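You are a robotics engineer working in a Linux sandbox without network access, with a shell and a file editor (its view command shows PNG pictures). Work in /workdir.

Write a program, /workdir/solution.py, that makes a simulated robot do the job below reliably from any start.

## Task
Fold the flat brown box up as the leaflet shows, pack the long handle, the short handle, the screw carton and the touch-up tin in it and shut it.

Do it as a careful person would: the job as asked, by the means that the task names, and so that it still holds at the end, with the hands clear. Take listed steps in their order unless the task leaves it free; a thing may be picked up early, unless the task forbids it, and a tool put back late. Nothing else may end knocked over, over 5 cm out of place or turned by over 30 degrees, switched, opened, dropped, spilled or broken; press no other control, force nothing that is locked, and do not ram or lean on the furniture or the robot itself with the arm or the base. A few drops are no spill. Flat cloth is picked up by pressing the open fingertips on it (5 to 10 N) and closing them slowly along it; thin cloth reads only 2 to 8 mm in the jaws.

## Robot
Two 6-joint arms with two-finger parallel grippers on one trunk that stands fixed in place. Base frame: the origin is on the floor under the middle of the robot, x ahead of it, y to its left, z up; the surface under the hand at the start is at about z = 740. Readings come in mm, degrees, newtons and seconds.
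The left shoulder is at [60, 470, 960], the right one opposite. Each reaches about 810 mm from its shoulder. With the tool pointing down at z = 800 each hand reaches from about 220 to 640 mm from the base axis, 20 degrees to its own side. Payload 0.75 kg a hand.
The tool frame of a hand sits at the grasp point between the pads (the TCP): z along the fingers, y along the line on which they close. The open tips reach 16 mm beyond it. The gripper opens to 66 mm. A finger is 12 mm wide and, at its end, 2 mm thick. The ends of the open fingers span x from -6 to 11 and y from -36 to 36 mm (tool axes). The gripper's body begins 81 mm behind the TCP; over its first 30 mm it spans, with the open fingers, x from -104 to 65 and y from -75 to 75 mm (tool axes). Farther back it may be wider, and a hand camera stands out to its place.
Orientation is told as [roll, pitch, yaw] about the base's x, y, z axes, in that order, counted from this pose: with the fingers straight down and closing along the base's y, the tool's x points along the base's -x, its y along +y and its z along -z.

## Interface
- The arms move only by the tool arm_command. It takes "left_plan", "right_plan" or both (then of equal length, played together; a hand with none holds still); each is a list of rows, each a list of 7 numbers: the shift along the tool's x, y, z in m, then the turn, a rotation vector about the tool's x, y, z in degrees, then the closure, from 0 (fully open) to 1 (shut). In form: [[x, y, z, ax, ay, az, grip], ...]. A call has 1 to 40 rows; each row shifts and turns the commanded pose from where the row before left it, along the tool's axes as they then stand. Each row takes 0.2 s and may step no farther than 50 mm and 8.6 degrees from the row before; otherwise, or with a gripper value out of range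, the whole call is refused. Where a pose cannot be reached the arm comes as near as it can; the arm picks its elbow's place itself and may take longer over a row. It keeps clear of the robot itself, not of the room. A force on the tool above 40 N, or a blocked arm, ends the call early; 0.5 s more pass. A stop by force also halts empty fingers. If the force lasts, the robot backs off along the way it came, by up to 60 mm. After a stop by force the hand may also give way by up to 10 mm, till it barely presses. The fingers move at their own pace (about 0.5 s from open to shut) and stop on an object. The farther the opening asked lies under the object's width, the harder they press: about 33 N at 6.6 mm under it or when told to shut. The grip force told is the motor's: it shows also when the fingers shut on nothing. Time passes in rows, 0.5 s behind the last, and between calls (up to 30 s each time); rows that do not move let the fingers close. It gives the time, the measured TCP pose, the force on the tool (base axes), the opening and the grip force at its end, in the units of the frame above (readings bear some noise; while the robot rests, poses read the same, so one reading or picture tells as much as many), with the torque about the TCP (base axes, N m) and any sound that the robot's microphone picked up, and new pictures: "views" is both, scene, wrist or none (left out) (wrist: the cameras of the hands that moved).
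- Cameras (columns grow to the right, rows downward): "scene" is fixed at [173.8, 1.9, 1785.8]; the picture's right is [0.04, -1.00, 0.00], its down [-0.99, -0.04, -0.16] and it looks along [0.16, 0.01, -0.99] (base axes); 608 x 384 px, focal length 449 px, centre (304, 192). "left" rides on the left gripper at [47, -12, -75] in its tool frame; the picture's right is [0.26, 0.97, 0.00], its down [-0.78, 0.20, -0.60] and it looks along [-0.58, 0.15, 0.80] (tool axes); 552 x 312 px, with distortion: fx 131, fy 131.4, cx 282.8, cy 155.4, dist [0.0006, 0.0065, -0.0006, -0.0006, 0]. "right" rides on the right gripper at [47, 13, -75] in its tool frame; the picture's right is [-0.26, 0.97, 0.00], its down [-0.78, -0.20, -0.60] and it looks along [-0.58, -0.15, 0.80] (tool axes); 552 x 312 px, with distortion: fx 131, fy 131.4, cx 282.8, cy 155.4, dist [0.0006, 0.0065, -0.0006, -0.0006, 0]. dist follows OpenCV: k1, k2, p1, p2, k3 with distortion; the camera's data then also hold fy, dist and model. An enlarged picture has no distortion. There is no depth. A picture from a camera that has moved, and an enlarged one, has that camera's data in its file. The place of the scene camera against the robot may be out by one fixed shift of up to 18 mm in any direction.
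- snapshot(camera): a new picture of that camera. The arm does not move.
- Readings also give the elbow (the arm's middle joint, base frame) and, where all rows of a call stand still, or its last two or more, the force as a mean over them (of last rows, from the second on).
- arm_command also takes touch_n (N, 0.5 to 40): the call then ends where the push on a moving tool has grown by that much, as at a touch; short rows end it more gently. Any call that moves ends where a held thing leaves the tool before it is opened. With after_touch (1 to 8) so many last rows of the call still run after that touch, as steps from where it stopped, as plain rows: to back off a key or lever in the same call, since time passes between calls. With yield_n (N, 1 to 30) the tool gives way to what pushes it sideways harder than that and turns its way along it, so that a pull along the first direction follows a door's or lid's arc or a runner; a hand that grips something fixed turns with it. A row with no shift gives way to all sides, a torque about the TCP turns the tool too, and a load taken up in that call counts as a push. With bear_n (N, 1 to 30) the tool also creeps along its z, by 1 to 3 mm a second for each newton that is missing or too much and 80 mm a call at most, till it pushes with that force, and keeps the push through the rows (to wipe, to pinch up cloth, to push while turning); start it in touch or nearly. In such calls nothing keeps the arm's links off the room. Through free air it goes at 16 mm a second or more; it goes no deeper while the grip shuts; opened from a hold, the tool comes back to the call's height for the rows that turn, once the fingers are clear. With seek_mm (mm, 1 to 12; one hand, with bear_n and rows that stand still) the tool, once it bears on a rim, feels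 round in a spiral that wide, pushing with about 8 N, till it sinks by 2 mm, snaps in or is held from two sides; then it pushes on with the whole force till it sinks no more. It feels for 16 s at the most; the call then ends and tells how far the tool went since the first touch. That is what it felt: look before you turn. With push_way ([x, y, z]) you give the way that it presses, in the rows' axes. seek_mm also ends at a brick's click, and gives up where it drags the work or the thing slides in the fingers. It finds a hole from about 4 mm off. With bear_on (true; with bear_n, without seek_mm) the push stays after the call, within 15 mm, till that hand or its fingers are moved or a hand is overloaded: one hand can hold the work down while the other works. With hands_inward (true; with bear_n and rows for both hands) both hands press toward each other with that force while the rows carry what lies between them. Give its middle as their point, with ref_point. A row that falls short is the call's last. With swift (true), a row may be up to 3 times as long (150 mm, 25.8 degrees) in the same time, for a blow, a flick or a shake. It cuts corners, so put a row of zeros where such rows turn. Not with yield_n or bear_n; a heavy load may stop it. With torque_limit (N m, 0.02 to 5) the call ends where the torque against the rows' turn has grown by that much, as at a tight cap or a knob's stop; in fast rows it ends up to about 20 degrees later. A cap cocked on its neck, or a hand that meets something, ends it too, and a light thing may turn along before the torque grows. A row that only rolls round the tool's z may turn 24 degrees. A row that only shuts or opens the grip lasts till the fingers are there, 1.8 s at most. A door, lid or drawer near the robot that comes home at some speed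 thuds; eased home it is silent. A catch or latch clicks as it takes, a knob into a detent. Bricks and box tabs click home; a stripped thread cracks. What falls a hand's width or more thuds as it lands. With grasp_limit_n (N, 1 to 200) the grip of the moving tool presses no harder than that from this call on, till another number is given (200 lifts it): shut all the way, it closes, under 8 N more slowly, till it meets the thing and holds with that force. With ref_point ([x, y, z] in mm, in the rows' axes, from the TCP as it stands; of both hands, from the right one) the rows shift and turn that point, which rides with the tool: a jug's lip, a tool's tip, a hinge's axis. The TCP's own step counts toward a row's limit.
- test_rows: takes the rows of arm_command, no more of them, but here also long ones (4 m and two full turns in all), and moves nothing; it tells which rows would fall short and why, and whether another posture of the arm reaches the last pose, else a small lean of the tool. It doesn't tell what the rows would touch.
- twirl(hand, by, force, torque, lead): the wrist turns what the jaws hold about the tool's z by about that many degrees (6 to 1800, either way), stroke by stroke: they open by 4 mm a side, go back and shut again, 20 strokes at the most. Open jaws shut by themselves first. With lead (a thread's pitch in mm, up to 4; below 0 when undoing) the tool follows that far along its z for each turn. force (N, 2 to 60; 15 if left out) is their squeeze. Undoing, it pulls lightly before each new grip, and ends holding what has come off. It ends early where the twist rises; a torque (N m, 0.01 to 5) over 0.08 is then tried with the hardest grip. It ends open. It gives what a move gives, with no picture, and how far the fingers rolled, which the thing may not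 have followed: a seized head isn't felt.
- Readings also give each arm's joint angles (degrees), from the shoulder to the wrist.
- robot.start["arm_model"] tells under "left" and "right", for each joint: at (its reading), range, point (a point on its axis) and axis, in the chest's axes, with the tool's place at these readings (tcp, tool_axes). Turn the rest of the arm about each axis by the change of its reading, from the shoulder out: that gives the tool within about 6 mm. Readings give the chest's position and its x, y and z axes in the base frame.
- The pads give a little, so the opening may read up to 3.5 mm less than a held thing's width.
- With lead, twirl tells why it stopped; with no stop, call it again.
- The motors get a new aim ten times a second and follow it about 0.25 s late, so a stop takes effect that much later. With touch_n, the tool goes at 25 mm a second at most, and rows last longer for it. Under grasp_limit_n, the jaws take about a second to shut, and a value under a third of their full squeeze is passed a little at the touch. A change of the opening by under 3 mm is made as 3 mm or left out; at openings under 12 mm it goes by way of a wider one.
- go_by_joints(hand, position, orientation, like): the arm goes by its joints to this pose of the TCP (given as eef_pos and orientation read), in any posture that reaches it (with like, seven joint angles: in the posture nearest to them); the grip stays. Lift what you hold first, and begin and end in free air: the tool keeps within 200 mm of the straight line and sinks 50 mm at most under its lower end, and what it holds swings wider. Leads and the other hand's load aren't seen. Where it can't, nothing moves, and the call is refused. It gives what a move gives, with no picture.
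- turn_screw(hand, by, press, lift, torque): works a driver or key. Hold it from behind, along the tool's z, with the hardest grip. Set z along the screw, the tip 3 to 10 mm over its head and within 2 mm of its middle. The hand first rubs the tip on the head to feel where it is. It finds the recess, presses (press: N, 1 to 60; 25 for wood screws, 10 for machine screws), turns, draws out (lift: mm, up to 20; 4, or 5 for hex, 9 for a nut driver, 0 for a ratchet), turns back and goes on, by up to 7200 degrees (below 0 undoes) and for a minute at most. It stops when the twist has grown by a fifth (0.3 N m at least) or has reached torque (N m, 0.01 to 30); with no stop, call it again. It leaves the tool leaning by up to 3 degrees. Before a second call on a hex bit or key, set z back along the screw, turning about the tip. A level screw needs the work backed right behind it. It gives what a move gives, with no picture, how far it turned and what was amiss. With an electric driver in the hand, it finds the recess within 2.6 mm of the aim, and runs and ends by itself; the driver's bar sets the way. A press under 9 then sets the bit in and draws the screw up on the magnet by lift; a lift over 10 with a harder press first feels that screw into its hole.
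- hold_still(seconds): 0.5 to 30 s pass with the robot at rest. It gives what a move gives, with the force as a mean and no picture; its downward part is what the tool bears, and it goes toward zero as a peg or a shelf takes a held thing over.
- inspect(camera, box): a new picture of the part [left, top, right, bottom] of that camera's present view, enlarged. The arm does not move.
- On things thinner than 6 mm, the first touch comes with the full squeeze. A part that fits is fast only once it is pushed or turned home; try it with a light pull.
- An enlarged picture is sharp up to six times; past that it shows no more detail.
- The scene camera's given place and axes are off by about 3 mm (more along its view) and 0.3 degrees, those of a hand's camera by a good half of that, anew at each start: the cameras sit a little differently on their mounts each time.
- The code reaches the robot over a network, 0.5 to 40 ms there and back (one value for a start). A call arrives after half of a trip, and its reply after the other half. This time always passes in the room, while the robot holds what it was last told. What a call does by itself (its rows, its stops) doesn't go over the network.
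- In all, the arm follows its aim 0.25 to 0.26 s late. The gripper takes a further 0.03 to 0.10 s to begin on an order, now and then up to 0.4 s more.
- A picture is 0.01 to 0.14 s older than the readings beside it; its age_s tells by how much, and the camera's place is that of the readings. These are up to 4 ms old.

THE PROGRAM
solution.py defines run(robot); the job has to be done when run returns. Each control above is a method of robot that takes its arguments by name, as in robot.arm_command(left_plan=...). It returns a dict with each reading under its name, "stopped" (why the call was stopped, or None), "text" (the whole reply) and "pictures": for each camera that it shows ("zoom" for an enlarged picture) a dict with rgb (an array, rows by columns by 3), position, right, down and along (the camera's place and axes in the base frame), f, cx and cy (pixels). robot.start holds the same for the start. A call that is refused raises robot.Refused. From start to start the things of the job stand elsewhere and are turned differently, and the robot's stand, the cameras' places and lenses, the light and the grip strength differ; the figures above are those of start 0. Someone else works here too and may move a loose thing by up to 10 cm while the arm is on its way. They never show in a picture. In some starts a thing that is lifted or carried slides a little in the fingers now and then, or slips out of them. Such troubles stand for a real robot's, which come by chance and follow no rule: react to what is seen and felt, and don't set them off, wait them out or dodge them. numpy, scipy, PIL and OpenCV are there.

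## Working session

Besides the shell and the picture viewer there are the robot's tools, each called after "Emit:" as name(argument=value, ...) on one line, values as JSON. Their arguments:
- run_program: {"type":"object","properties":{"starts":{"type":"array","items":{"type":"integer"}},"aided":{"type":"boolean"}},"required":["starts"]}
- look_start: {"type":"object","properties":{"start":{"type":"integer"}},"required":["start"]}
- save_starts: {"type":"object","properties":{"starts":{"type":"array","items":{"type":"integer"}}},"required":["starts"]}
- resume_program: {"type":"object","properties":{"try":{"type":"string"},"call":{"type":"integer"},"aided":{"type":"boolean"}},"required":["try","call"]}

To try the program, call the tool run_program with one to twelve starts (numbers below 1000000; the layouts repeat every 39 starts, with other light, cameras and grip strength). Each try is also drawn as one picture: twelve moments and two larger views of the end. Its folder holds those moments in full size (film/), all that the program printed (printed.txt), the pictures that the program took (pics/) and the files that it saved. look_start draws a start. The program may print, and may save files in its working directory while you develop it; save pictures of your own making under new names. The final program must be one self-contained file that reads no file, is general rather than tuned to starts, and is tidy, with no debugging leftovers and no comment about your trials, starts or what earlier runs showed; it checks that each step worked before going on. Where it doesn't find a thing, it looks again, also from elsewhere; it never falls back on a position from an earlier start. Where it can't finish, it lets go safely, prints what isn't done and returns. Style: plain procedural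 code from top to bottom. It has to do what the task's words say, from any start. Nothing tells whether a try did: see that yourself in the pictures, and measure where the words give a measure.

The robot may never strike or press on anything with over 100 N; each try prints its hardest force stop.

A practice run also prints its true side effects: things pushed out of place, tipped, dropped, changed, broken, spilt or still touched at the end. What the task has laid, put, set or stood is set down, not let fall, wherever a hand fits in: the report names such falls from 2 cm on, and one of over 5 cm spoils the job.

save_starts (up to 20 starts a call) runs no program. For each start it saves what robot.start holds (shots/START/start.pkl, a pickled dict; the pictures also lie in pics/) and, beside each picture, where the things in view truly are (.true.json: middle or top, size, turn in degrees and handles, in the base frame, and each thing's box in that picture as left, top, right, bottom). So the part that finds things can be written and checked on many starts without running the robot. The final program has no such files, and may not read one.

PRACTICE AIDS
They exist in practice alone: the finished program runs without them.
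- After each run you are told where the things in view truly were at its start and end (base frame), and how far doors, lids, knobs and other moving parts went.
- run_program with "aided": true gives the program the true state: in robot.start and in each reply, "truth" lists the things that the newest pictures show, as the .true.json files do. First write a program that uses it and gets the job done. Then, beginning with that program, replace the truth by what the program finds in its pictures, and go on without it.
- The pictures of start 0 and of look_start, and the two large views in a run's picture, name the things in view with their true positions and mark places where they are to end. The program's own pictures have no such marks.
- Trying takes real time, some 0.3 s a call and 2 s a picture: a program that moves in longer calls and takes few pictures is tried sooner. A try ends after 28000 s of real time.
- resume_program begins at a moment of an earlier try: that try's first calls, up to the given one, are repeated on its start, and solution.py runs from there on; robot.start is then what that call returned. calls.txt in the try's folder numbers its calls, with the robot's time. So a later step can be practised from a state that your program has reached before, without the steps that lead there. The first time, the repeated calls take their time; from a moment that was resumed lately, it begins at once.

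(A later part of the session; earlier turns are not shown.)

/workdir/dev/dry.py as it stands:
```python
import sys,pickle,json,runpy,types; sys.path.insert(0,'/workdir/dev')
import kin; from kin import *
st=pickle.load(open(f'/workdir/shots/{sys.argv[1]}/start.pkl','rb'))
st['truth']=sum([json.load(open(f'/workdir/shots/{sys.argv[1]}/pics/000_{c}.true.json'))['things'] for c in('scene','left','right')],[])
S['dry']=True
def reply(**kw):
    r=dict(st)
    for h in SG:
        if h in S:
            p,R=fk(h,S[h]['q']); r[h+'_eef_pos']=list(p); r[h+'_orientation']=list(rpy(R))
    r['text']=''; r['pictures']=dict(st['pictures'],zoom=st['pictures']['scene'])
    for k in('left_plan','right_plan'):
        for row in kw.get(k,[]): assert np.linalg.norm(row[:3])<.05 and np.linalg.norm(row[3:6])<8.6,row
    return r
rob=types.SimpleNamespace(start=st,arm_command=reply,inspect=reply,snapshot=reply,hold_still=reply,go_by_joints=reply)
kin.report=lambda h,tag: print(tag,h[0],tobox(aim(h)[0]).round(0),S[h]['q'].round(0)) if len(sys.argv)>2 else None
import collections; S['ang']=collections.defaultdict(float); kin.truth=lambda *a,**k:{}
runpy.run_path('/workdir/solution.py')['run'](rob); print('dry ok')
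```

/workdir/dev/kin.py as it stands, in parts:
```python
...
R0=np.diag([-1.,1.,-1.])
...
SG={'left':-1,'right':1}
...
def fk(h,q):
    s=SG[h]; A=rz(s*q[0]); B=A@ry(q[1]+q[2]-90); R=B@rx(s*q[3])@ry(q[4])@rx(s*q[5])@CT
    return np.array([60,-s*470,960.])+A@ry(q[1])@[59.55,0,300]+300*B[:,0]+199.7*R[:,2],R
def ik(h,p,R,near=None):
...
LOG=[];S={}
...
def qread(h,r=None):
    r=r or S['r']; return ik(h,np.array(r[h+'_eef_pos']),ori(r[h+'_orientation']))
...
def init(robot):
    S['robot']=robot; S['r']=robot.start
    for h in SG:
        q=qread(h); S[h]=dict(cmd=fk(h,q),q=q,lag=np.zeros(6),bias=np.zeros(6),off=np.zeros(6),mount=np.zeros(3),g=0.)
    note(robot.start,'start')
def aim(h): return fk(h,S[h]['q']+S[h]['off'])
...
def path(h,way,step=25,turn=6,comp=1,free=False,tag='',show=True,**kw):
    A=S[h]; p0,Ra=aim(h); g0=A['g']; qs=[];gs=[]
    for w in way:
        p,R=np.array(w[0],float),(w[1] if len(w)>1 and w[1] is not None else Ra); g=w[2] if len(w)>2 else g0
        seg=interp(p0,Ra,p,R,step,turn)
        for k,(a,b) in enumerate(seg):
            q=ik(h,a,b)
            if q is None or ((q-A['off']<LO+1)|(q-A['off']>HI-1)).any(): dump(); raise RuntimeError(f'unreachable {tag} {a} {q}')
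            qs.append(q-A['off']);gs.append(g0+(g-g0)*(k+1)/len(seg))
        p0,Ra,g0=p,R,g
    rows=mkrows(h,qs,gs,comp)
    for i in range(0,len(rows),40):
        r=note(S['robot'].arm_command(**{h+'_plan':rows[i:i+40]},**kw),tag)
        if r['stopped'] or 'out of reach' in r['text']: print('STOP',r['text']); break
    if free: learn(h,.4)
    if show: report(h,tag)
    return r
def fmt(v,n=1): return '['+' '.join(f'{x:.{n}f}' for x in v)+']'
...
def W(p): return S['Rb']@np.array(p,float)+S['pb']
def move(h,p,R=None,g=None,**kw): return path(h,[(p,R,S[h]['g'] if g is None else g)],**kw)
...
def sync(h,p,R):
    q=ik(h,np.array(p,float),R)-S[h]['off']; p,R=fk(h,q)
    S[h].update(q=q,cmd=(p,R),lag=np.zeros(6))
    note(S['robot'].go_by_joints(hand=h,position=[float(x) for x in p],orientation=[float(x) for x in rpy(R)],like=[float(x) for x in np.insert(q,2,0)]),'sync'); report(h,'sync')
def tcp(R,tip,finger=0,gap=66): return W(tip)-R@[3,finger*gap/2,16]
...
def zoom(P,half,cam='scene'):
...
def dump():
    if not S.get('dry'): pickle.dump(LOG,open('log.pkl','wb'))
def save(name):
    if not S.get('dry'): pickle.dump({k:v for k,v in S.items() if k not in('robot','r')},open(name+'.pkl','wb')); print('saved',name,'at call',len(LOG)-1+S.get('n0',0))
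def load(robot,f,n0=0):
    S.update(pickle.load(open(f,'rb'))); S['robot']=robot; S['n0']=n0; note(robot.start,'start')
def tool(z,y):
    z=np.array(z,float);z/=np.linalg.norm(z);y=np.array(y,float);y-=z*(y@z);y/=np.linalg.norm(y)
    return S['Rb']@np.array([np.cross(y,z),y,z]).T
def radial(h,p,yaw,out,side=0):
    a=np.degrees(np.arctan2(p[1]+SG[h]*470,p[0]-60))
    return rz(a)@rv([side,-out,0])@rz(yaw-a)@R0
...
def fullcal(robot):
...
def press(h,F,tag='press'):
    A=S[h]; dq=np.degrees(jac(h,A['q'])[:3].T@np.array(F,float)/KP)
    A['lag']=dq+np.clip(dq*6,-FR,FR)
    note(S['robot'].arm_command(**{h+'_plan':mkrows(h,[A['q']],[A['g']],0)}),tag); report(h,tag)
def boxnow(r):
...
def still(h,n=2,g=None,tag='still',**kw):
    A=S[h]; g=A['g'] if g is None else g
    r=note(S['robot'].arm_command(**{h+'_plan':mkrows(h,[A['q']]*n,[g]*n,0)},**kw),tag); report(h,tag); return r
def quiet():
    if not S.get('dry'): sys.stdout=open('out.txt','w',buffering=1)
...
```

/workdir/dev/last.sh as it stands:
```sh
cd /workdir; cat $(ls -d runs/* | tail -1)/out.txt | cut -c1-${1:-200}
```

```bash
sh /workdir/dev/last.sh
```

```text
35  r tip[-154.4 -52.0 80.1] e[0.9 -2.1 0.2] F[-4 -9 1] g66  box[416 -4 741 -2 0]
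36  r tip[-154.8 -50.9 9.8] e[0.6 -0.9 0.0] F[1 3 3] g66 
37 in r tip[-153.7 -51.0 3.2] e[0.7 -1.1 0.4] F[-1 -0 3] g66 
38 in r tip[-152.9 -52.2 -0.8] e[0.5 -2.1 -1.2] F[-3 -5 3] g66 
39 in r tip[-148.6 -50.1 0.5] e[-0.2 -0.1 0.1] F[-5 -10 3] g66 
40 in r tip[-147.4 -48.7 -0.9] e[-13.6 2.5 -1.8] F[-16 -13 6] g66 
41 arc r tip[-146.4 -48.9 2.7] e[-14.5 2.3 -7.5] F[-11 2 -8] g66 sideL=4.7
42 arc r tip[-145.5 -49.3 6.3] e[-15.4 1.9 -9.1] F[-11 -2 -8] g66 sideL=8.6
43 arc r tip[-126.7 -50.9 19.4] e[0.2 -1.2 0.1] F[-1 -2 -5] g66 sideL=0.0
44 arc r tip[-123.2 -50.8 22.5] e[0.1 -0.9 -0.8] F[-1 -3 -5] g66 
45 arc r tip[-119.3 -50.5 26.0] e[-0.1 -0.6 -0.8] F[-2 -3 -6] g66 
46 rel r tip[-132.7 -52.0 31.8] e[0.4 -2.0 -1.4] F[5 9 -5] g66 
47 rel r tip[-145.5 -51.2 31.9] e[0.9 -1.4 -1.0] F[6 10 -4] g66 
48 still r tip[-145.8 -51.6 32.1] e[0.5 -1.7 -0.8] F[5 9 -4] g66 
49 under r tip[-156.1 -51.9 4.3] e[0.3 -1.8 -0.5] F[1 3 3] g66 
50 push r tip[-141.6 -50.2 5.3] e[-0.2 -0.3 -0.6] F[-5 -10 3] g66 
51 push r tip[-132.3 -50.2 9.2] e[-0.9 -0.2 -0.7] F[-5 -9 2] g66 
52 push r tip[-121.9 -52.0 15.9] e[-0.3 -1.8 -2.3] F[-3 -5 -1] g66 
53 push r tip[-111.5 -51.0 22.6] e[-0.1 -0.8 -2.4] F[-4 -6 -2] g66 
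54 push r tip[-104.2 -50.9 25.9] e[0.2 -1.0 -2.0] F[-7 -9 0] g66 
55 over r tip[-97.6 -50.2 26.7] e[-0.1 -0.2 -1.2] F[-7 -10 2] g66 
56 back r tip[-126.1 -50.8 25.9] e[0.3 -0.7 -2.0] F[6 11 -4] g66 
57 over r tip[-89.6 -50.5 26.9] e[-0.2 -0.5 -1.0] F[-7 -11 2] g66 
58 back r tip[-125.8 -51.5 25.5] e[0.6 -1.5 -2.4] F[6 10 -3] g66 
STOP clock: 114.9
left_eef_pos: [416.1, 57.6, 759.3]
left_orientation: [1.8, -11.5, -53.6]
left_ft_force: [0.0, 0.4, 32.9]
left_torque: [0.02, -0.03, -0.03]
left_finger_gap: 0.0
left_grasp_force: 24.3
left_joint angles: [49.6, 46.1, 0.0, 78.4, -1.5, 43.9, -2.9]
left_elbow: [227.1, 274.1, 1124.9]
right_eef_pos: [358.1, -52.8, 788.2]
right_orientation: [-8.2, -1.2, 88.0]
right_ft_force: [-7.0, -10.8, 1.1]
right_torque: [0.18, -0.11, 0.02]
right_finger_gap: 66.0
right_grasp_force: 0.0
right_joint angles: [57.0, 40.9, 0.0, 81.8, -8.1, 52.4, -26.4]
right_elbow: [192.0, -268.1, 1147.9]
right hand out of reach, approached as far as the arm can: row 12 (row 12: the arm would meet the other arm; short by 4.0 mm and 0.0 degrees)
right joints allow a turn about the tool's z of: [0.0, -150.0]
chest position: [-0.6, 0.1, 960.1]
chest axes: [[1.0, 0.0, 0.0004], [0.0, 1.0, 0.0001], [-0.0004, -0.0001, 1.0]]
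59 over r tip[-86.6 -50.3 26.8] e[-5.2 -0.1 -1.0] F[-7 -11 1] g66  right hand out of reach, approached as far as the arm can: row 12 (row 12: the arm would meet the other arm; short by 4.0 mm and 0.0 
60 back r tip[-131.8 -51.0 26.6] e[-5.4 -0.7 -1.3] F[6 10 -4] g66 
STOP clock: 121.0
left_eef_pos: [416.1, 57.6, 759.3]
left_orientation: [1.8, -11.5, -53.6]
left_ft_force: [-0.7, 0.2, 32.9]
left_torque: [0.0, -0.03, 0.0]
left_finger_gap: 0.0
left_grasp_force: 23.4
left_joint angles: [49.6, 46.1, 0.0, 78.4, -1.5, 43.9, -2.9]
left_elbow: [227.1, 274.1, 1124.9]
right_eef_pos: [357.8, -53.0, 788.6]
right_orientation: [-8.0, -1.3, 87.9]
right_ft_force: [-7.3, -9.5, 1.4]
right_torque: [0.16, -0.15, 0.01]
right_finger_gap: 66.0
right_grasp_force: 0.0
right_joint angles: [56.9, 40.8, 0.0, 81.8, -7.8, 52.4, -26.5]
right_elbow: [192.2, -268.1, 1148.1]
right hand out of reach, approached as far as the arm can: row 13 (row 13: the arm would meet the other arm; short by 3.0 mm and 0.0 degrees)
right joints allow a turn about the tool's z of: [0.0, -140.0]
chest position: [-0.6, 0.1, 960.1]
chest axes: [[1.0, 0.0, 0.0004], [0.0, 1.0, 0.0001], [-0.0004, -0.0001, 1.0]]
61 over r tip[-86.9 -50.4 27.4] e[-13.5 0.0 -0.6] F[-7 -10 1] g66  right hand out of reach, approached as far as the arm can: row 13 (row 13: the arm would meet the other arm; short by 3.0 mm and 0.0 
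62 back r tip[-140.0 -50.4 28.0] e[-13.5 0.0 0.1] F[6 11 -4] g66 
63 still r tip[-140.5 -50.8 28.6] e[-14.0 -0.4 0.7] F[4 7 -3] g66 
64 still r tip[-140.9 -51.1 29.9] e[-14.5 -0.6 2.0] F[3 6 -3] g66 
```

```bash
cd /workdir; sed -i "s/if r\['stopped'\] or 'out of reach' in r\['text'\]: print('STOP',r\['text'\]); break/if r['stopped'] or 'out of reach' in r['text']: print('STOP',r['stopped']); show=True; break/" dev/kin.py
cat > solution.py <<'E'
import sys; sys.path.insert(0,'/workdir/dev')
from kin import *
def run(robot):
    quiet()
    if S.get('dry'): fullcal(robot)
    else: load(robot,'/workdir/runs/009_start3/cal.pkl',23)
    L,Rr='left','right'
    S['right']['bias'][1]+=.3
    RL=tool([.2,-.2,-1],[0,1,0])
    move(L,tcp(RL,[0,70,60]),RL,g=0,free=True)
    move(L,tcp(RL,[0,70,15]),free=True,step=10)
    move(L,tcp(RL,[0,70,8])); press(L,[0,0,-4])
    move(L,tcp(RL,[-25,80,5]),step=5)
    boxnow(zoom(W([0,0,0]),200))
    RL=radial(L,W([20,70,0]),-50,20)
    move(L,tcp(RL,[20,70,60]),RL,g=1,free=True)
    move(L,tcp(RL,[-10,85,12]),free=True,step=10)
    move(L,tcp(RL,[-10,85,6])); press(L,[0,0,-6])
    boxnow(zoom(W([0,0,0]),200)); save('held')
    R=tool([np.tan(np.radians(12)),.15,-1],[-1,0,0]); S[Rr]['fin']=1
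    def T(s,z): return tcp(R,[-101.5-s,-70,z],1)
    move(Rr,T(56,80),R)
    move(Rr,T(56,10),step=10)
    for s,z in [(54,-5),(50,-5),(47,-5),(44,-4),(43,-2),(42,0),(41,3),(40,6),(37,10),(34,14),(30,18),(26,21),(20,24),(14,26)]: move(Rr,T(s,z),step=3,tag='in')
    move(Rr,T(50,26),step=4,tag='back')
    for s in (4,-4,-12,-20,-28):
        move(Rr,T(s,28),step=4,tag='over',views='wrist'); move(Rr,T(25,28),step=4,tag='back')
    still(Rr,25);still(Rr,40); zoom(W([-60,0,20]),130)
    dump()
E
python3 dev/dry.py 3 | tail -1
```

```text
dry ok
```

Emit:
resume_program(try="009_start3", call=23, aided=true)

```text
start 3: the program ran to its end; ended at 136 s after 41 calls; force stops 0; side effects: order box is still touched; picture: runs/014_start3/film.png
truly, at the start (base frame, mm): flat brown box middle [390.0, 8.0, 741.0], turned -2.0 degrees; long handle middle [390.0, -291.0, 748.0], turned 86.0 degrees; flat brown box inside top [390.0, 10.0, 743.0], turned -2.0 degrees; short handle middle [464.0, -269.0, 748.0], turned -97.0 degrees; screw carton middle [571.0, -197.0, 750.0], turned -23.0 degrees; touch-up tin middle [543.0, -325.0, 751.0], turned 74.0 degrees; flat brown box left side middle [264.0, 12.0, 741.0], turned to 0.0 degrees (shut 90.0, open 0.0); flat brown box left front ear middle [260.0, -105.0, 741.0], turned to -0.0 degrees (shut 90.0, open 0.0); flat brown box left back ear middle [268.0, 127.0, 741.0], turned to 0.0 degrees (shut 90.0, open 0.0); flat brown box front wall middle [386.0, -108.0, 741.0], turned to -0.0 degrees (shut 90.0, open 0.0); flat brown box wall top middle [385.0, -135.0, 741.0], turned to -0.0 degrees (shut 90.0, open 0.0); flat brown box back wall middle [393.0, 124.0, 741.0], turned to -0.0 degrees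 (shut 90.0, open 0.0); flat brown box inner wall middle [384.0, -162.0, 741.0], turned to 0.0 degrees (shut 90.0, open 0.0); flat brown box right side middle [515.0, 4.0, 741.0], turned to 0.0 degrees (shut 90.0, open 0.0); flat brown box left lid wing middle [281.0, 241.0, 741.0], turned to 0.0 degrees (shut 90.0, open 0.0); flat brown box right front ear middle [511.0, -113.0, 741.0], turned to -0.0 degrees (shut 90.0, open 0.0)
truly, at the end (base frame, mm): flat brown box middle [376.0, 11.0, 741.0], turned -2.0 degrees; long handle middle [390.0, -291.0, 748.0], turned 86.0 degrees; flat brown box inside top [376.0, 12.0, 743.0], turned -2.0 degrees; short handle middle [464.0, -269.0, 748.0], turned -97.0 degrees; screw carton middle [571.0, -197.0, 750.0], turned -23.0 degrees; touch-up tin middle [543.0, -325.0, 751.0], turned 74.0 degrees; flat brown box back wall middle [379.0, 126.0, 741.0], turned to 0.0 degrees (shut 90.0, open 0.0); flat brown box left front ear middle [247.0, -103.0, 742.0], turned to -0.0 degrees (shut 90.0, open 0.0); flat brown box left side middle [250.0, 14.0, 742.0], turned to 0.0 degrees (shut 90.0, open 0.0); flat brown box left back ear middle [254.0, 129.0, 742.0], turned to 0.0 degrees (shut 90.0, open 0.0); flat brown box front wall middle [373.0, -105.0, 742.0], turned to -0.0 degrees (shut 90.0, open 0.0); flat brown box lid middle [382.0, 237.0, 741.0], turned to -0.0 degrees (shut 90.0, open 0.0); flat brown box right back ear middle [505.0, 122.0, 742.0], turned to 0.0 degrees (shut 90.0, open 0.0); flat brown box wall top middle [372.0, -133.0, 742.0], turned to 0.0 degrees (shut 90.0, open 0.0); flat brown box inner wall middle [371.0, -159.0, 742.0], turned to 0.0 degrees (shut 90.0, open 0.0); flat brown box right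 side middle [502.0, 7.0, 742.0], turned to 0.0 degrees (shut 90.0, open 0.0)
truly, parts that move: flat brown box left side turns from 90 (shut) to 0 (open) degrees: 0 at the start, 0 to 0 on the way, 0 at the end; flat brown box left front ear turns from 90 (shut) to 0 (open) degrees: -0 at the start, -0 to -0 on the way, -0 at the end; flat brown box left back ear turns from 90 (shut) to 0 (open) degrees: 0 at the start, 0 to 0 on the way, 0 at the end; flat brown box front wall turns from 90 (shut) to 0 (open) degrees: -0 at the start, -0 to -0 on the way, -0 at the end; flat brown box wall top turns from 90 (shut) to 0 (open) degrees: -0 at the start, -0 to -0 on the way, 0 at the end; flat brown box back wall turns from 90 (shut) to 0 (open) degrees: -0 at the start, -0 to -0 on the way, 0 at the end; flat brown box inner wall turns from 90 (shut) to 0 (open) degrees: 0 at the start, 0 to 0 on the way, 0 at the end; flat brown box right side turns from 90 (shut) to 0 (open) degrees: 0 at the start, 0 to 0 on the way, 0 at the end
```

```bash
sh /workdir/dev/last.sh
```

```text
24  l tip[-0.7 71.3 58.3] e[-0.7 1.3 -1.6] F[-5 6 2] g66  box[390 8 741 -2 0]
25  l tip[-2.2 71.2 11.6] e[-2.1 1.2 -3.4] F[1 -0 4] g66 
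26  l tip[-1.5 70.4 11.1] e[-1.5 0.4 3.2] F[-6 7 13] g66 
27 press l tip[-1.2 70.6 11.2] e[-1.2 0.6 3.3] F[-1 3 22] g66 
28  l tip[-19.8 77.3 11.9] e[4.9 -2.8 6.8] F[7 -7 -0] g66  box[377 12 741 -2 0]
   box [376.6  12.1 740. ] -1.57 res 1.1
30  l tip[20.7 68.5 60.1] e[0.7 -1.5 0.1] F[0 0 -5] g0 
31  l tip[-10.6 85.5 10.4] e[-0.5 0.5 -1.6] F[0 -2 4] g0 
32  l tip[-10.8 85.6 6.0] e[-0.7 0.5 0.1] F[-2 2 7] g0  box[376 10 741 -2 0]
33 press l tip[-10.3 85.3 6.0] e[-0.3 0.3 0.0] F[2 -3 14] g0 
   box [376.6  10.2 740. ] -1.57 res 1.0
saved held at call 34
35  r tip[-156.5 -71.9 80.8] e[0.8 -2.1 1.0] F[-3 -9 1] g66 
STOP None
36  r tip[-157.6 -71.4 36.6] e[-0.2 -1.4 26.7] F[1 2 3] g66  right hand out of reach, approached as far as the arm can: row 5 (row 5: the arm would meet the robot's body; short by 6.0 mm and 0.0 degre
37 in r tip[-155.1 -70.7 21.4] e[0.3 -0.8 26.5] F[-2 -3 2] g66 
38 in r tip[-151.7 -69.4 21.4] e[-0.2 0.5 26.5] F[-4 -9 1] g66 
39 in r tip[-149.3 -69.4 21.4] e[-0.8 0.5 26.4] F[-4 -9 1] g66 
40 in r tip[-146.3 -69.3 22.2] e[-0.9 0.6 26.3] F[-4 -8 2] g66 
41 in r tip[-144.9 -70.3 23.2] e[-0.4 -0.3 25.2] F[-2 -6 -1] g66 
42 in r tip[-144.2 -70.3 23.8] e[-0.7 -0.1 23.8] F[-1 -4 -4] g66 
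43 in r tip[-141.8 -68.0 31.4] e[0.8 1.9 28.3] F[-0 -1 -6] g66 
44 in r tip[-141.0 -67.2 34.0] e[0.6 2.7 28.0] F[-0 0 -6] g66 
45 in r tip[-138.6 -68.7 37.0] e[-0.0 1.3 26.9] F[-2 -2 -5] g66 
46 in r tip[-135.5 -68.7 41.1] e[0.1 1.3 27.0] F[-1 -2 -5] g66 
47 in r tip[-131.7 -68.8 45.1] e[-0.2 1.2 27.1] F[-1 -2 -6] g66 
48 in r tip[-127.3 -69.7 48.0] e[0.2 0.2 27.0] F[-2 -2 -6] g66 
49 in r tip[-121.4 -68.5 51.7] e[0.0 1.4 27.8] F[-1 -2 -6] g66 
50 in r tip[-114.9 -68.4 54.2] e[0.5 1.4 28.4] F[-2 -3 -4] g66 
51 back r tip[-150.2 -69.4 53.7] e[1.2 0.6 27.8] F[4 10 -3] g66 
52 over r tip[-106.0 -70.1 54.8] e[-0.5 -0.0 26.8] F[-5 -8 1] g66 
53 back r tip[-124.5 -69.1 54.8] e[1.9 0.8 26.9] F[4 9 -3] g66 
54 over r tip[-97.0 -70.9 54.1] e[0.4 -0.9 26.1] F[-4 -9 1] g66 
55 back r tip[-124.6 -70.7 54.7] e[1.8 -0.5 26.9] F[5 9 -4] g66 
56 over r tip[-89.3 -70.0 53.6] e[0.1 -0.1 25.7] F[-5 -9 2] g66 
57 back r tip[-124.6 -69.8 54.7] e[1.8 0.2 26.8] F[5 10 -3] g66 
58 over r tip[-81.4 -70.4 54.2] e[-0.0 -0.5 26.3] F[-5 -8 2] g66 
59 back r tip[-125.1 -69.7 54.9] e[1.3 0.4 27.1] F[6 10 -4] g66 
60 over r tip[-73.1 -70.7 53.4] e[0.3 -0.8 25.5] F[-6 -9 2] g66 
61 back r tip[-124.8 -70.2 54.2] e[1.5 -0.3 26.4] F[5 10 -3] g66 
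62 still r tip[-125.4 -70.7 54.6] e[0.9 -0.7 26.8] F[3 6 -3] g66 
63 still r tip[-125.8 -70.7 55.8] e[0.5 -0.7 28.1] F[2 4 -2] g66 
```

```bash
cd /workdir
cat > solution.py <<'E'
import sys; sys.path.insert(0,'/workdir/dev')
from kin import *
def run(robot):
    quiet()
    if S.get('dry'): fullcal(robot)
    else: load(robot,'/workdir/runs/012_start3/held.pkl',34)
    L,Rr='left','right'
    R=tool([0,np.tan(np.radians(20)),-1],[0,1,0]); S[Rr]['fin']=-1
    def T(s,z): return tcp(R,[-120,-88.5-s,z],-1)
    def A(r,a): return T(r*np.cos(np.radians(a)),1.5+r*np.sin(np.radians(a)))
    move(Rr,T(66,80),R)
    move(Rr,T(66,10),step=10)
    for s,z in [(65,3),(64,.5),(59,.5),(53,.5)]: move(Rr,T(s,z),step=3,tag='in')
    for a in (10,20,30,40,50): move(Rr,A(50,a),step=3,tag='arc')
    move(Rr,A(70,40),step=3,tag='rel'); still(Rr,10,views='wrist')
    move(Rr,T(68,6),step=4,tag='under')
    for s,z in [(40,10),(20,25),(3,35)]: move(Rr,T(s,z),step=4,tag='push')
    move(Rr,T(50,35),step=4,tag='back')
    for s in (-8,-16,-24):
        move(Rr,T(s,35),step=4,tag='over',views='wrist'); move(Rr,T(25,35),step=4,tag='back')
    move(Rr,T(40,90))
    def T(s,z): return tcp(R,[-75,-91.5-s,z],-1)
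    move(Rr,T(108,80),R)
    move(Rr,T(108,10),step=10)
    for s,z in [(107,3),(106,.5),(101,.5),(93,.5)]: move(Rr,T(s,z),step=3,tag='in')
    for a in (5,10,15,20,30,40): move(Rr,A(92,a),step=3,tag='arc')
    move(Rr,A(110,35),step=3,tag='rel'); still(Rr,10,views='wrist')
    move(Rr,T(110,10),step=4,tag='under')
    for s,z in [(60,20),(30,40),(3,45)]: move(Rr,T(s,z),step=4,tag='push')
    move(Rr,T(70,45),step=4,tag='back')
    still(Rr,40,views='wrist'); zoom(W([-60,-60,20]),130)
    dump()
E
python3 dev/dry.py 3 | tail -1
```

```text
dry ok
```

Emit:
resume_program(try="012_start3", call=34, aided=true)

```text
start 3: the program ran to its end; ended at 168 s after 46 calls; force stops 0; side effects: order box is still touched; picture: runs/015_start3/film.png
truly, at the start (base frame, mm): flat brown box middle [390.0, 8.0, 741.0], turned -2.0 degrees; long handle middle [390.0, -291.0, 748.0], turned 86.0 degrees; flat brown box inside top [390.0, 10.0, 743.0], turned -2.0 degrees; short handle middle [464.0, -269.0, 748.0], turned -97.0 degrees; screw carton middle [571.0, -197.0, 750.0], turned -23.0 degrees; touch-up tin middle [543.0, -325.0, 751.0], turned 74.0 degrees; flat brown box left side middle [264.0, 12.0, 741.0], turned to 0.0 degrees (shut 90.0, open 0.0); flat brown box left front ear middle [260.0, -105.0, 741.0], turned to -0.0 degrees (shut 90.0, open 0.0); flat brown box left back ear middle [268.0, 127.0, 741.0], turned to 0.0 degrees (shut 90.0, open 0.0); flat brown box front wall middle [386.0, -108.0, 741.0], turned to -0.0 degrees (shut 90.0, open 0.0); flat brown box wall top middle [385.0, -135.0, 741.0], turned to -0.0 degrees (shut 90.0, open 0.0); flat brown box back wall middle [393.0, 124.0, 741.0], turned to -0.0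 degrees (shut 90.0, open 0.0); flat brown box inner wall middle [384.0, -162.0, 741.0], turned to 0.0 degrees (shut 90.0, open 0.0); flat brown box right side middle [515.0, 4.0, 741.0], turned to 0.0 degrees (shut 90.0, open 0.0); flat brown box left lid wing middle [281.0, 241.0, 741.0], turned to 0.0 degrees (shut 90.0, open 0.0); flat brown box right front ear middle [511.0, -113.0, 741.0], turned to -0.0 degrees (shut 90.0, open 0.0)
truly, at the end (base frame, mm): flat brown box middle [416.0, -4.0, 741.0], turned -2.0 degrees; long handle middle [390.0, -291.0, 748.0], turned 86.0 degrees; flat brown box inside top [416.0, -2.0, 743.0], turned -2.0 degrees; short handle middle [464.0, -269.0, 748.0], turned -97.0 degrees; screw carton middle [571.0, -197.0, 750.0], turned -23.0 degrees; touch-up tin middle [543.0, -325.0, 751.0], turned 74.0 degrees; flat brown box back wall middle [420.0, 112.0, 741.0], turned to 0.0 degrees (shut 90.0, open 0.0); flat brown box left front ear middle [285.0, -116.0, 742.0], turned to -0.0 degrees (shut 90.0, open 0.0); flat brown box wall top middle [410.0, -147.0, 742.0], turned to -0.0 degrees (shut 90.0, open 0.0); flat brown box front wall middle [411.0, -120.0, 742.0], turned to -0.0 degrees (shut 90.0, open 0.0); flat brown box inner wall middle [409.0, -174.0, 742.0], turned to -0.0 degrees (shut 90.0, open 0.0); flat brown box left side middle [290.0, 1.0, 741.0], turned to 0.0 degrees (shut 90.0, open 0.0); flat brown box left back ear middle [295.0, 116.0, 742.0], turned to 0.0 degrees (shut 90.0, open 0.0); flat brown box right side middle [541.0, -9.0, 742.0], turned to 0.0 degrees (shut 90.0, open 0.0); flat brown box right back ear middle [546.0, 106.0, 742.0], turned to 0.0 degrees (shut 90.0, open 0.0); flat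 brown box lid middle [425.0, 222.0, 741.0], turned to -0.0 degrees (shut 90.0, open 0.0)
truly, parts that move: flat brown box left side turns from 90 (shut) to 0 (open) degrees: 0 at the start, 0 to 0 on the way, 0 at the end; flat brown box left front ear turns from 90 (shut) to 0 (open) degrees: -0 at the start, -0 to -0 on the way, -0 at the end; flat brown box left back ear turns from 90 (shut) to 0 (open) degrees: 0 at the start, 0 to 0 on the way, 0 at the end; flat brown box front wall turns from 90 (shut) to 0 (open) degrees: -0 at the start, -0 to -0 on the way, -0 at the end; flat brown box wall top turns from 90 (shut) to 0 (open) degrees: -0 at the start, -0 to -0 on the way, -0 at the end; flat brown box back wall turns from 90 (shut) to 0 (open) degrees: -0 at the start, -0 to -0 on the way, 0 at the end; flat brown box inner wall turns from 90 (shut) to 0 (open) degrees: 0 at the start, 0 to 0 on the way, -0 at the end; flat brown box right side turns from 90 (shut) to 0 (open) degrees: 0 at the start, 0 to 0 on the way, 0 at the end
```

```bash
sh /workdir/dev/last.sh
```

```text
35  r tip[-120.2 -154.0 81.1] e[-0.2 0.6 1.0] F[-5 -6 2] g66  box[416 -4 741 -2 0]
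36  r tip[-120.7 -154.8 10.7] e[-0.8 -0.2 0.6] F[2 1 4] g66 
37 in r tip[-122.5 -155.3 3.1] e[-2.4 -1.5 -0.1] F[-4 -5 3] g66 
38 in r tip[-120.1 -152.3 2.6] e[-0.1 0.2 2.1] F[-5 -7 4] g66 
39 in r tip[-119.7 -148.5 2.1] e[0.3 -0.9 1.6] F[-5 -6 3] g66 
40 in r tip[-119.3 -144.3 2.4] e[0.6 -2.8 1.8] F[-5 -9 7] g66 
41 arc r tip[-118.4 -137.9 12.9] e[1.5 -0.3 2.7] F[-3 -1 -6] g66 
42 arc r tip[-118.7 -135.4 21.7] e[1.1 -0.1 3.2] F[-1 -1 -6] g66 
43 arc r tip[-119.0 -131.9 29.4] e[0.9 -0.2 3.0] F[-1 -2 -6] g66 
44 arc r tip[-118.8 -126.4 36.4] e[1.1 0.3 2.8] F[-1 -2 -7] g66 
45 arc r tip[-118.3 -120.1 43.2] e[1.7 0.4 3.5] F[-2 -2 -5] g66 
46 rel r tip[-119.7 -142.0 49.4] e[0.1 0.1 3.0] F[6 8 -5] g66 
47 still r tip[-119.8 -142.7 49.7] e[0.0 -0.6 3.3] F[5 7 -4] g66 
48 under r tip[-120.0 -156.6 7.1] e[0.1 -0.1 1.1] F[2 2 4] g66 
49 push r tip[-119.0 -128.2 11.0] e[1.0 0.3 0.9] F[-5 -7 3] g66 
50 push r tip[-119.3 -108.6 24.7] e[0.8 -0.1 -0.4] F[-4 -7 0] g66 
51 push r tip[-118.8 -92.0 35.6] e[1.2 -0.5 0.5] F[-5 -8 2] g66 
52 back r tip[-119.2 -138.2 38.2] e[0.8 0.2 3.2] F[5 8 -4] g66 
53 over r tip[-119.3 -82.2 35.4] e[0.5 -1.6 0.3] F[-4 -8 1] g66 
54 back r tip[-119.4 -113.4 37.5] e[0.6 0.1 2.6] F[5 8 -4] g66 
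55 over r tip[-118.5 -73.1 36.0] e[1.4 -0.7 1.0] F[-6 -9 2] g66 
56 back r tip[-120.3 -112.4 36.9] e[-0.3 1.1 1.9] F[6 9 -4] g66 
57 over r tip[-119.0 -64.7 35.3] e[1.1 -0.2 0.2] F[-6 -8 2] g66 
58 back r tip[-120.4 -112.3 37.6] e[-0.3 1.2 2.6] F[5 8 -3] g66 
59  r tip[-118.8 -127.8 92.8] e[1.0 0.6 2.9] F[6 8 -2] g66 
60  r tip[-74.9 -199.1 83.3] e[0.1 0.3 3.3] F[6 6 -4] g66 
61  r tip[-74.4 -199.5 11.6] e[0.7 0.0 1.5] F[1 2 3] g66 
62 in r tip[-76.3 -199.0 4.7] e[-1.1 -0.4 1.6] F[-1 -2 4] g66 
63 in r tip[-75.6 -197.4 1.6] e[-0.5 0.0 1.2] F[-5 -5 4] g66 
64 in r tip[-73.8 -192.7 2.3] e[1.2 -0.2 1.8] F[-7 -6 5] g66 
65 in r tip[-74.2 -184.3 2.1] e[0.8 0.1 1.6] F[-6 -6 4] g66 
66 arc r tip[-73.8 -182.1 12.7] e[1.1 1.0 3.2] F[-1 -1 -6] g66 
67 arc r tip[-74.1 -181.6 20.6] e[0.8 0.5 3.2] F[-1 -1 -6] g66 
68 arc r tip[-74.0 -179.5 28.7] e[1.0 0.8 3.4] F[-2 -1 -6] g66 
69 arc r tip[-73.1 -177.0 35.3] e[1.8 0.8 2.4] F[-2 -2 -5] g66 
70 arc r tip[-73.5 -171.0 51.3] e[1.4 -0.0 3.9] F[-0 -1 -6] g66 
71 arc r tip[-74.0 -162.4 63.6] e[0.8 -0.5 3.0] F[-1 -2 -5] g66 
72 rel r tip[-75.4 -181.4 67.3] e[-0.4 0.2 2.7] F[6 7 -4] g66 
73 still r tip[-75.8 -182.5 67.0] e[-0.8 -0.9 2.4] F[6 5 -4] g66 
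74 under r tip[-75.4 -201.9 11.3] e[-0.4 -0.4 1.3] F[2 3 4] g66 
75 push r tip[-74.1 -152.6 21.2] e[1.0 -1.1 1.1] F[-7 -8 2] g66 
76 push r tip[-74.3 -122.7 40.6] e[0.7 -1.2 0.5] F[-6 -7 1] g66 
77 push r tip[-73.6 -95.6 45.4] e[1.4 -1.2 0.4] F[-6 -9 2] g66 
78 back r tip[-74.7 -161.5 47.8] e[0.5 -0.1 2.8] F[7 7 -3] g66 
79 still r tip[-74.7 -162.8 48.2] e[0.4 -1.4 3.2] F[4 4 -3] g66 
```

```bash
cd /workdir; cat > solution.py <<'E'
import sys; sys.path.insert(0,'/workdir/dev')
from kin import *
def run(robot):
    quiet(); init(robot); rng=np.random.default_rng(1)
    sync('left',[300,380,1000],R0); sync('right',[330,-380,1000],R0)
    for i in range(110):
        for h,s in (('left',1),('right',-1)):
            while 1:
                if i%3==0:
                    p=np.array([rng.uniform(280,440),s*rng.uniform(-20,380),rng.uniform(840,930)])
                    if (i//3)%2==(s>0): p[1]=s*rng.uniform(270,400)
                    R=radial(h,p,-s*rng.uniform(-30,120),rng.uniform(-5,28),rng.uniform(-20,20))
                else:
                    p,R=aim(h); p=p+rng.normal(0,1,3)*(8 if i%3==1 else 2.5)
                q=ik(h,p,R)
                if q is not None and q[4]>15 and q[2]>30 and abs(q[5])<170: break
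            S[h]['next']=(p,R)
        for h in (SG if (i//3)%2 else list(SG)[::-1]):
            move(h,*S[h]['next'],comp=0,show=False,tag=h,step=40,turn=8)
            if S['r']['stopped'] or 'out of reach' in S['r']['text']:
                print(S['r']['text']); sync(h,[300,-SG[h]*380,1000],R0)
    for l in LOG: l[1].pop('pictures',0)
    dump()
E
python3 dev/dry.py 3 | tail -1
```

```text
dry ok
```

Emit:
run_program(starts=[3,42,81])

```text
start 3: the program ran to its end; ended at 272 s after 222 calls; force stops 0; side effects: none; picture: runs/016_start3/film.png
truly, at the start (base frame, mm): flat brown box middle [390.0, 8.0, 741.0], turned -2.0 degrees; long handle middle [390.0, -291.0, 748.0], turned 86.0 degrees; flat brown box inside top [390.0, 10.0, 743.0], turned -2.0 degrees; short handle middle [464.0, -269.0, 748.0], turned -97.0 degrees; screw carton middle [571.0, -197.0, 750.0], turned -23.0 degrees; touch-up tin middle [543.0, -325.0, 751.0], turned 74.0 degrees; flat brown box left side middle [264.0, 12.0, 741.0], turned to 0.0 degrees (shut 90.0, open 0.0); flat brown box left front ear middle [260.0, -105.0, 741.0], turned to -0.0 degrees (shut 90.0, open 0.0); flat brown box left back ear middle [268.0, 127.0, 741.0], turned to 0.0 degrees (shut 90.0, open 0.0); flat brown box front wall middle [386.0, -108.0, 741.0], turned to -0.0 degrees (shut 90.0, open 0.0); flat brown box wall top middle [385.0, -135.0, 741.0], turned to -0.0 degrees (shut 90.0, open 0.0); flat brown box back wall middle [393.0, 124.0, 741.0], turned to -0.0 degrees (shut 90.0, open 0.0); flat brown box inner wall middle [384.0, -162.0, 741.0], turned to 0.0 degrees (shut 90.0, open 0.0); flat brown box right side middle [515.0, 4.0, 741.0], turned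 to 0.0 degrees (shut 90.0, open 0.0); flat brown box left lid wing middle [281.0, 241.0, 741.0], turned to 0.0 degrees (shut 90.0, open 0.0); flat brown box right front ear middle [511.0, -113.0, 741.0], turned to -0.0 degrees (shut 90.0, open 0.0)
truly, at the end (base frame, mm): flat brown box middle [390.0, 8.0, 741.0], turned -2.0 degrees; long handle middle [390.0, -291.0, 748.0], turned 86.0 degrees; flat brown box inside top [390.0, 10.0, 743.0], turned -2.0 degrees; short handle middle [464.0, -269.0, 748.0], turned -97.0 degrees; screw carton middle [571.0, -197.0, 750.0], turned -23.0 degrees; touch-up tin middle [543.0, -325.0, 751.0], turned 74.0 degrees; flat brown box back wall middle [393.0, 124.0, 741.0], turned to -0.0 degrees (shut 90.0, open 0.0); flat brown box right back ear middle [519.0, 119.0, 741.0], turned to 0.0 degrees (shut 90.0, open 0.0); flat brown box right side middle [515.0, 4.0, 741.0], turned to 0.0 degrees (shut 90.0, open 0.0); flat brown box lid middle [397.0, 234.0, 741.0], turned to 0.0 degrees (shut 90.0, open 0.0); flat brown box left back ear middle [268.0, 127.0, 741.0], turned to 0.0 degrees (shut 90.0, open 0.0); flat brown box right lid wing middle [513.0, 234.0, 741.0], turned to 0.0 degrees (shut 90.0, open 0.0); flat brown box left side middle [264.0, 12.0, 741.0], turned to 0.0 degrees (shut 90.0, open 0.0); flat brown box left lid wing middle [281.0, 241.0, 741.0], turned to 0.0 degrees (shut 90.0, open 0.0); flat brown box front wall middle [386.0, -108.0, 741.0], turned to -0.0 degrees (shut 90.0, open 0.0); flat brown box right front ear middle [511.0, -113.0, 741.0], turned to -0.0 degrees (shut 90.0, open 0.0)
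truly, parts that move: flat brown box left side turns from 90 (shut) to 0 (open) degrees: 0 at the start, 0 to 0 on the way, 0 at the end; flat brown box left front ear turns from 90 (shut) to 0 (open) degrees: -0 at the start, -0 to -0 on the way, -0 at the end; flat brown box left back ear turns from 90 (shut) to 0 (open) degrees: 0 at the start, 0 to 0 on the way, 0 at the end; flat brown box front wall turns from 90 (shut) to 0 (open) degrees: -0 at the start, -0 to -0 on the way, -0 at the end; flat brown box wall top turns from 90 (shut) to 0 (open) degrees: -0 at the start, -0 to -0 on the way, -0 at the end; flat brown box back wall turns from 90 (shut) to 0 (open) degrees: -0 at the start, -0 to -0 on the way, -0 at the end; flat brown box inner wall turns from 90 (shut) to 0 (open) degrees: 0 at the start, 0 to 0 on the way, 0 at the end; flat brown box right side turns from 90 (shut) to 0 (open) degrees: 0 at the start, 0 to 0 on the way, 0 at the end

start 42: the program ran to its end; ended at 269 s after 222 calls; force stops 0; side effects: none; picture: runs/016_start42/film.png
truly, at the start (base frame, mm): flat brown box middle [390.0, 8.0, 741.0], turned -2.0 degrees; long handle middle [390.0, -291.0, 748.0], turned 86.0 degrees; flat brown box inside top [390.0, 10.0, 743.0], turned -2.0 degrees; short handle middle [464.0, -269.0, 748.0], turned -97.0 degrees; screw carton middle [571.0, -197.0, 750.0], turned -23.0 degrees; touch-up tin middle [543.0, -325.0, 751.0], turned 74.0 degrees; flat brown box left side middle [264.0, 12.0, 741.0], turned to 0.0 degrees (shut 90.0, open 0.0); flat brown box left front ear middle [260.0, -105.0, 741.0], turned to -0.0 degrees (shut 90.0, open 0.0); flat brown box left back ear middle [268.0,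 127.0, 741.0], turned to 0.0 degrees (shut 90.0, open 0.0); flat brown box front wall middle [386.0, -108.0, 741.0], turned to -0.0 degrees (shut 90.0, open 0.0); flat brown box back wall middle [393.0, 124.0, 741.0], turned to -0.0 degrees (shut 90.0, open 0.0); flat brown box wall top middle [385.0, -135.0, 741.0], turned to -0.0 degrees (shut 90.0, open 0.0); flat brown box inner wall middle [384.0, -162.0, 741.0], turned to 0.0 degrees (shut 90.0, open 0.0); flat brown box right side middle [515.0, 4.0, 741.0], turned to 0.0 degrees (shut 90.0, open 0.0); flat brown box left lid wing middle [281.0, 241.0, 741.0], turned to 0.0 degrees (shut 90.0, open 0.0); flat brown box right front ear middle [511.0, -113.0, 741.0], turned to -0.0 degrees (shut 90.0, open 0.0)
truly, at the end (base frame, mm): flat brown box middle [390.0, 8.0, 741.0], turned -2.0 degrees; long handle middle [390.0, -291.0, 748.0], turned 86.0 degrees; flat brown box inside top [390.0, 10.0, 743.0], turned -2.0 degrees; short handle middle [464.0, -269.0, 748.0], turned -97.0 degrees; screw carton middle [571.0, -197.0, 750.0], turned -23.0 degrees; touch-up tin middle [543.0, -325.0, 751.0], turned 74.0 degrees; flat brown box back wall middle [393.0, 124.0, 741.0], turned to -0.0 degrees (shut 90.0, open 0.0); flat brown box right back ear middle [519.0, 119.0, 741.0], turned to 0.0 degrees (shut 90.0, open 0.0); flat brown box right side middle [515.0, 4.0, 741.0], turned to 0.0 degrees (shut 90.0, open 0.0); flat brown box lid middle [397.0, 234.0, 741.0], turned to 0.0 degrees (shut 90.0, open 0.0); flat brown box left back ear middle [268.0, 127.0, 741.0], turned to 0.0 degrees (shut 90.0, open 0.0); flat brown box right lid wing middle [513.0, 234.0, 741.0], turned to 0.0 degrees (shut 90.0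, open 0.0); flat brown box left side middle [264.0, 12.0, 741.0], turned to 0.0 degrees (shut 90.0, open 0.0); flat brown box left lid wing middle [281.0, 241.0, 741.0], turned to 0.0 degrees (shut 90.0, open 0.0); flat brown box front wall middle [386.0, -108.0, 741.0], turned to -0.0 degrees (shut 90.0, open 0.0); flat brown box right front ear middle [511.0, -113.0, 741.0], turned to -0.0 degrees (shut 90.0, open 0.0)
truly, parts that move: flat brown box left side turns from 90 (shut) to 0 (open) degrees: 0 at the start, 0 to 0 on the way, 0 at the end; flat brown box left front ear turns from 90 (shut) to 0 (open) degrees: -0 at the start, -0 to -0 on the way, -0 at the end; flat brown box left back ear turns from 90 (shut) to 0 (open) degrees: 0 at the start, 0 to 0 on the way, 0 at the end; flat brown box front wall turns from 90 (shut) to 0 (open) degrees: -0 at the start, -0 to -0 on the way, -0 at the end; flat brown box back wall turns from 90 (shut) to 0 (open) degrees: -0 at the start, -0 to -0 on the way, -0 at the end; flat brown box wall top turns from 90 (shut) to 0 (open) degrees: -0 at the start, -0 to -0 on the way, -0 at the end; flat brown box inner wall turns from 90 (shut) to 0 (open) degrees: 0 at the start, 0 to 0 on the way, 0 at the end; flat brown box right side turns from 90 (shut) to 0 (open) degrees: 0 at the start, 0 to 0 on the way, 0 at the end

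start 81: the program ran to its end; ended at 271 s after 222 calls; force stops 0; side effects: none; picture: runs/016_start81/film.png
truly, at the start (base frame, mm): flat brown box middle [390.0, 8.0, 741.0], turned -2.0 degrees; long handle middle [390.0, -291.0, 748.0], turned 86.0 degrees; flat brown box inside top [390.0, 10.0, 743.0], turned -2.0 degrees; short handle middle [464.0, -269.0, 748.0], turned -97.0 degrees; screw carton middle [571.0, -197.0, 750.0], turned -23.0 degrees; touch-up tin middle [543.0, -325.0, 751.0], turned 74.0 degrees; flat brown box left side middle [264.0, 12.0, 741.0], turned to 0.0 degrees (shut 90.0, open 0.0); flat brown box back wall middle [393.0, 124.0, 741.0], turned to -0.0 degrees (shut 90.0, open 0.0); flat brown box left back ear middle [268.0, 127.0, 741.0], turned to 0.0 degrees (shut 90.0, open 0.0); flat brown box inner wall middle [384.0, -162.0, 741.0], turned to 0.0 degrees (shut 90.0, open 0.0); flat brown box front wall middle [386.0, -108.0, 741.0], turned to -0.0 degrees (shut 90.0, open 0.0); flat brown box left front ear middle [260.0, -105.0, 741.0], turned to -0.0 degrees (shut 90.0, open 0.0); flat brown box wall top middle [385.0, -135.0, 741.0], turned to -0.0 degrees (shut 90.0, open 0.0); flat brown box right side middle [515.0, 4.0, 741.0], turned to 0.0 degrees (shut 90.0, open 0.0); flat brown box right back ear middle [519.0, 119.0, 741.0], turned to 0.0 degrees (shut 90.0, open 0.0); flat brown box right front ear middle [511.0, -113.0, 741.0], turned to -0.0 degrees (shut 90.0, open 0.0)
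truly, at the end (base frame, mm): flat brown box middle [390.0, 8.0, 741.0], turned -2.0 degrees; long handle middle [390.0, -291.0, 748.0], turned 86.0 degrees; flat brown box inside top [390.0, 10.0, 743.0], turned -2.0 degrees; short handle middle [464.0, -269.0, 748.0], turned -97.0 degrees; screw carton middle [571.0, -197.0, 750.0], turned -23.0 degrees; touch-up tin middle [543.0, -325.0, 751.0], turned 74.0 degrees; flat brown box back wall middle [393.0, 124.0, 741.0], turned to -0.0 degrees (shut 90.0, open 0.0); flat brown box right back ear middle [519.0, 119.0, 741.0], turned to 0.0 degrees (shut 90.0, open 0.0); flat brown box right side middle [515.0, 4.0, 741.0], turned to 0.0 degrees (shut 90.0, open 0.0); flat brown box lid middle [397.0, 234.0, 741.0], turned to 0.0 degrees (shut 90.0, open 0.0); flat brown box left back ear middle [268.0, 127.0, 741.0], turned to 0.0 degrees (shut 90.0, open 0.0); flat brown box right lid wing middle [513.0, 234.0, 741.0], turned to 0.0 degrees (shut 90.0, open 0.0); flat brown box left side middle [264.0, 12.0, 741.0], turned to 0.0 degrees (shut 90.0, open 0.0); flat brown box left lid wing middle [281.0, 241.0, 741.0], turned to 0.0 degrees (shut 90.0, open 0.0); flat brown box front wall middle [386.0, -108.0, 741.0], turned to -0.0 degrees (shut 90.0, open 0.0); flat brown box right front ear middle [511.0, -113.0, 741.0], turned to -0.0 degrees (shut 90.0, open 0.0)
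truly, parts that move: flat brown box left side turns from 90 (shut) to 0 (open) degrees: 0 at the start, 0 to 0 on the way, 0 at the end; flat brown box back wall turns from 90 (shut) to 0 (open) degrees: -0 at the start, -0 to -0 on the way, -0 at the end; flat brown box left back ear turns from 90 (shut) to 0 (open) degrees: 0 at the start, 0 to 0 on the way, 0 at the end; flat brown box inner wall turns from 90 (shut) to 0 (open) degrees: 0 at the start, 0 to 0 on the way, 0 at the end; flat brown box front wall turns from 90 (shut) to 0 (open) degrees: -0 at the start, -0 to -0 on the way, -0 at the end; flat brown box left front ear turns from 90 (shut) to 0 (open) degrees: -0 at the start, -0 to -0 on the way, -0 at the end; flat brown box wall top turns from 90 (shut) to 0 (open) degrees: -0 at the start, -0 to -0 on the way, -0 at the end; flat brown box right side turns from 90 (shut) to 0 (open) degrees: 0 at the start, 0 to 0 on the way, 0 at the end
```

```bash
cd /workdir; cat > dev/fr2.py <<'E'
import pickle,sys
sys.path.insert(0,'dev')
from kin import *
def levers(q):
    a=np.radians(q[1]); e=59.55*np.cos(a)+300*np.sin(a); w=300*np.cos(np.radians(q[1]+q[2]-90))
    p,R=fk('right',np.r_[0,q[1:]]); t=R[0,2]*200
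    return e,w,t
for f in sys.argv[1:]:
  L=pickle.load(open(f+'/log.pkl','rb'))
  for h in SG:
    D=[];prev=None
    for tag,r,st in L:
        if not st or 'left_eef_pos' not in r: continue
        q=qread(h,r)
        if tag==h and prev is not None and 'out of reach' not in r['text']: D.append((q,ik(h,*st[h]['cmd']),prev,levers(q)))
        prev=q
    q,qc,pq,lv=[np.array(x) for x in zip(*D)]
    out=f'{f[-7:]} {h[0]}'
    for j in range(6):
        mv=q[:,j]-pq[:,j]; ok=(abs(mv)>.4)&(abs(mv)<5); d=np.sign(mv); e=(qc-q)[:,j]
        g={1:lv@[1,.6,.25]/400,2:lv[:,1:]@[1,.4]/250}.get(j)
        A=np.c_[np.ones(len(d)),d] if g is None else np.c_[np.ones(len(d)),d,g-1,d*(g-1)]
        k=np.linalg.lstsq(A[ok],e[ok],rcond=None)[0]
        out+=f' | {fmt(k,2)} {(e-A@k)[ok].std():.2f}'
        if g is not None: out+=f' g{g.mean():.2f}~{g.std():.2f}'
    print(out)
E
python3 dev/fr2.py runs/016*
```

```text
_start3 l | [-0.08 0.20] 0.15 | [-1.52 1.26 -1.56 0.84] 0.10 g0.66~0.20 | [-0.18 0.38 -0.01 0.64] 0.21 g1.02~0.10 | [0.30 0.36] 0.45 | [-0.24 0.22] 0.27 | [-0.14 0.32] 0.40
_start3 r | [-0.09 0.20] 0.13 | [-1.47 1.24 -1.54 0.69] 0.13 g0.65~0.24 | [-0.15 0.45 -1.25 0.37] 0.21 g1.05~0.10 | [0.14 0.02] 0.45 | [-0.21 0.22] 0.26 | [-0.00 0.16] 0.34
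start42 l | [-0.11 0.19] 0.19 | [-1.45 1.13 -1.31 0.70] 0.16 g0.66~0.20 | [-0.09 0.34 -0.26 0.92] 0.27 g1.02~0.10 | [0.38 0.25] 0.62 | [-0.21 0.19] 0.26 | [-0.12 0.31] 0.46
start42 r | [-0.10 0.23] 0.20 | [-1.31 1.16 -1.43 0.69] 0.19 g0.65~0.24 | [-0.27 0.53 -1.36 0.07] 0.26 g1.05~0.10 | [0.29 -0.05] 0.51 | [-0.22 0.27] 0.27 | [-0.12 0.09] 0.48
start81 l | [-0.07 0.18] 0.18 | [-1.55 1.12 -1.54 0.47] 0.21 g0.66~0.20 | [-0.15 0.42 0.08 -0.01] 0.25 g1.02~0.10 | [0.24 0.24] 0.37 | [-0.22 0.25] 0.28 | [-0.10 0.28] 0.32
start81 r | [-0.09 0.21] 0.16 | [-1.40 1.10 -1.82 0.44] 0.24 g0.65~0.24 | [-0.29 0.58 -0.32 0.03] 0.26 g1.05~0.10 | [0.33 -0.11] 0.42 | [-0.31 0.27] 0.22 | [-0.03 0.08] 0.44
```

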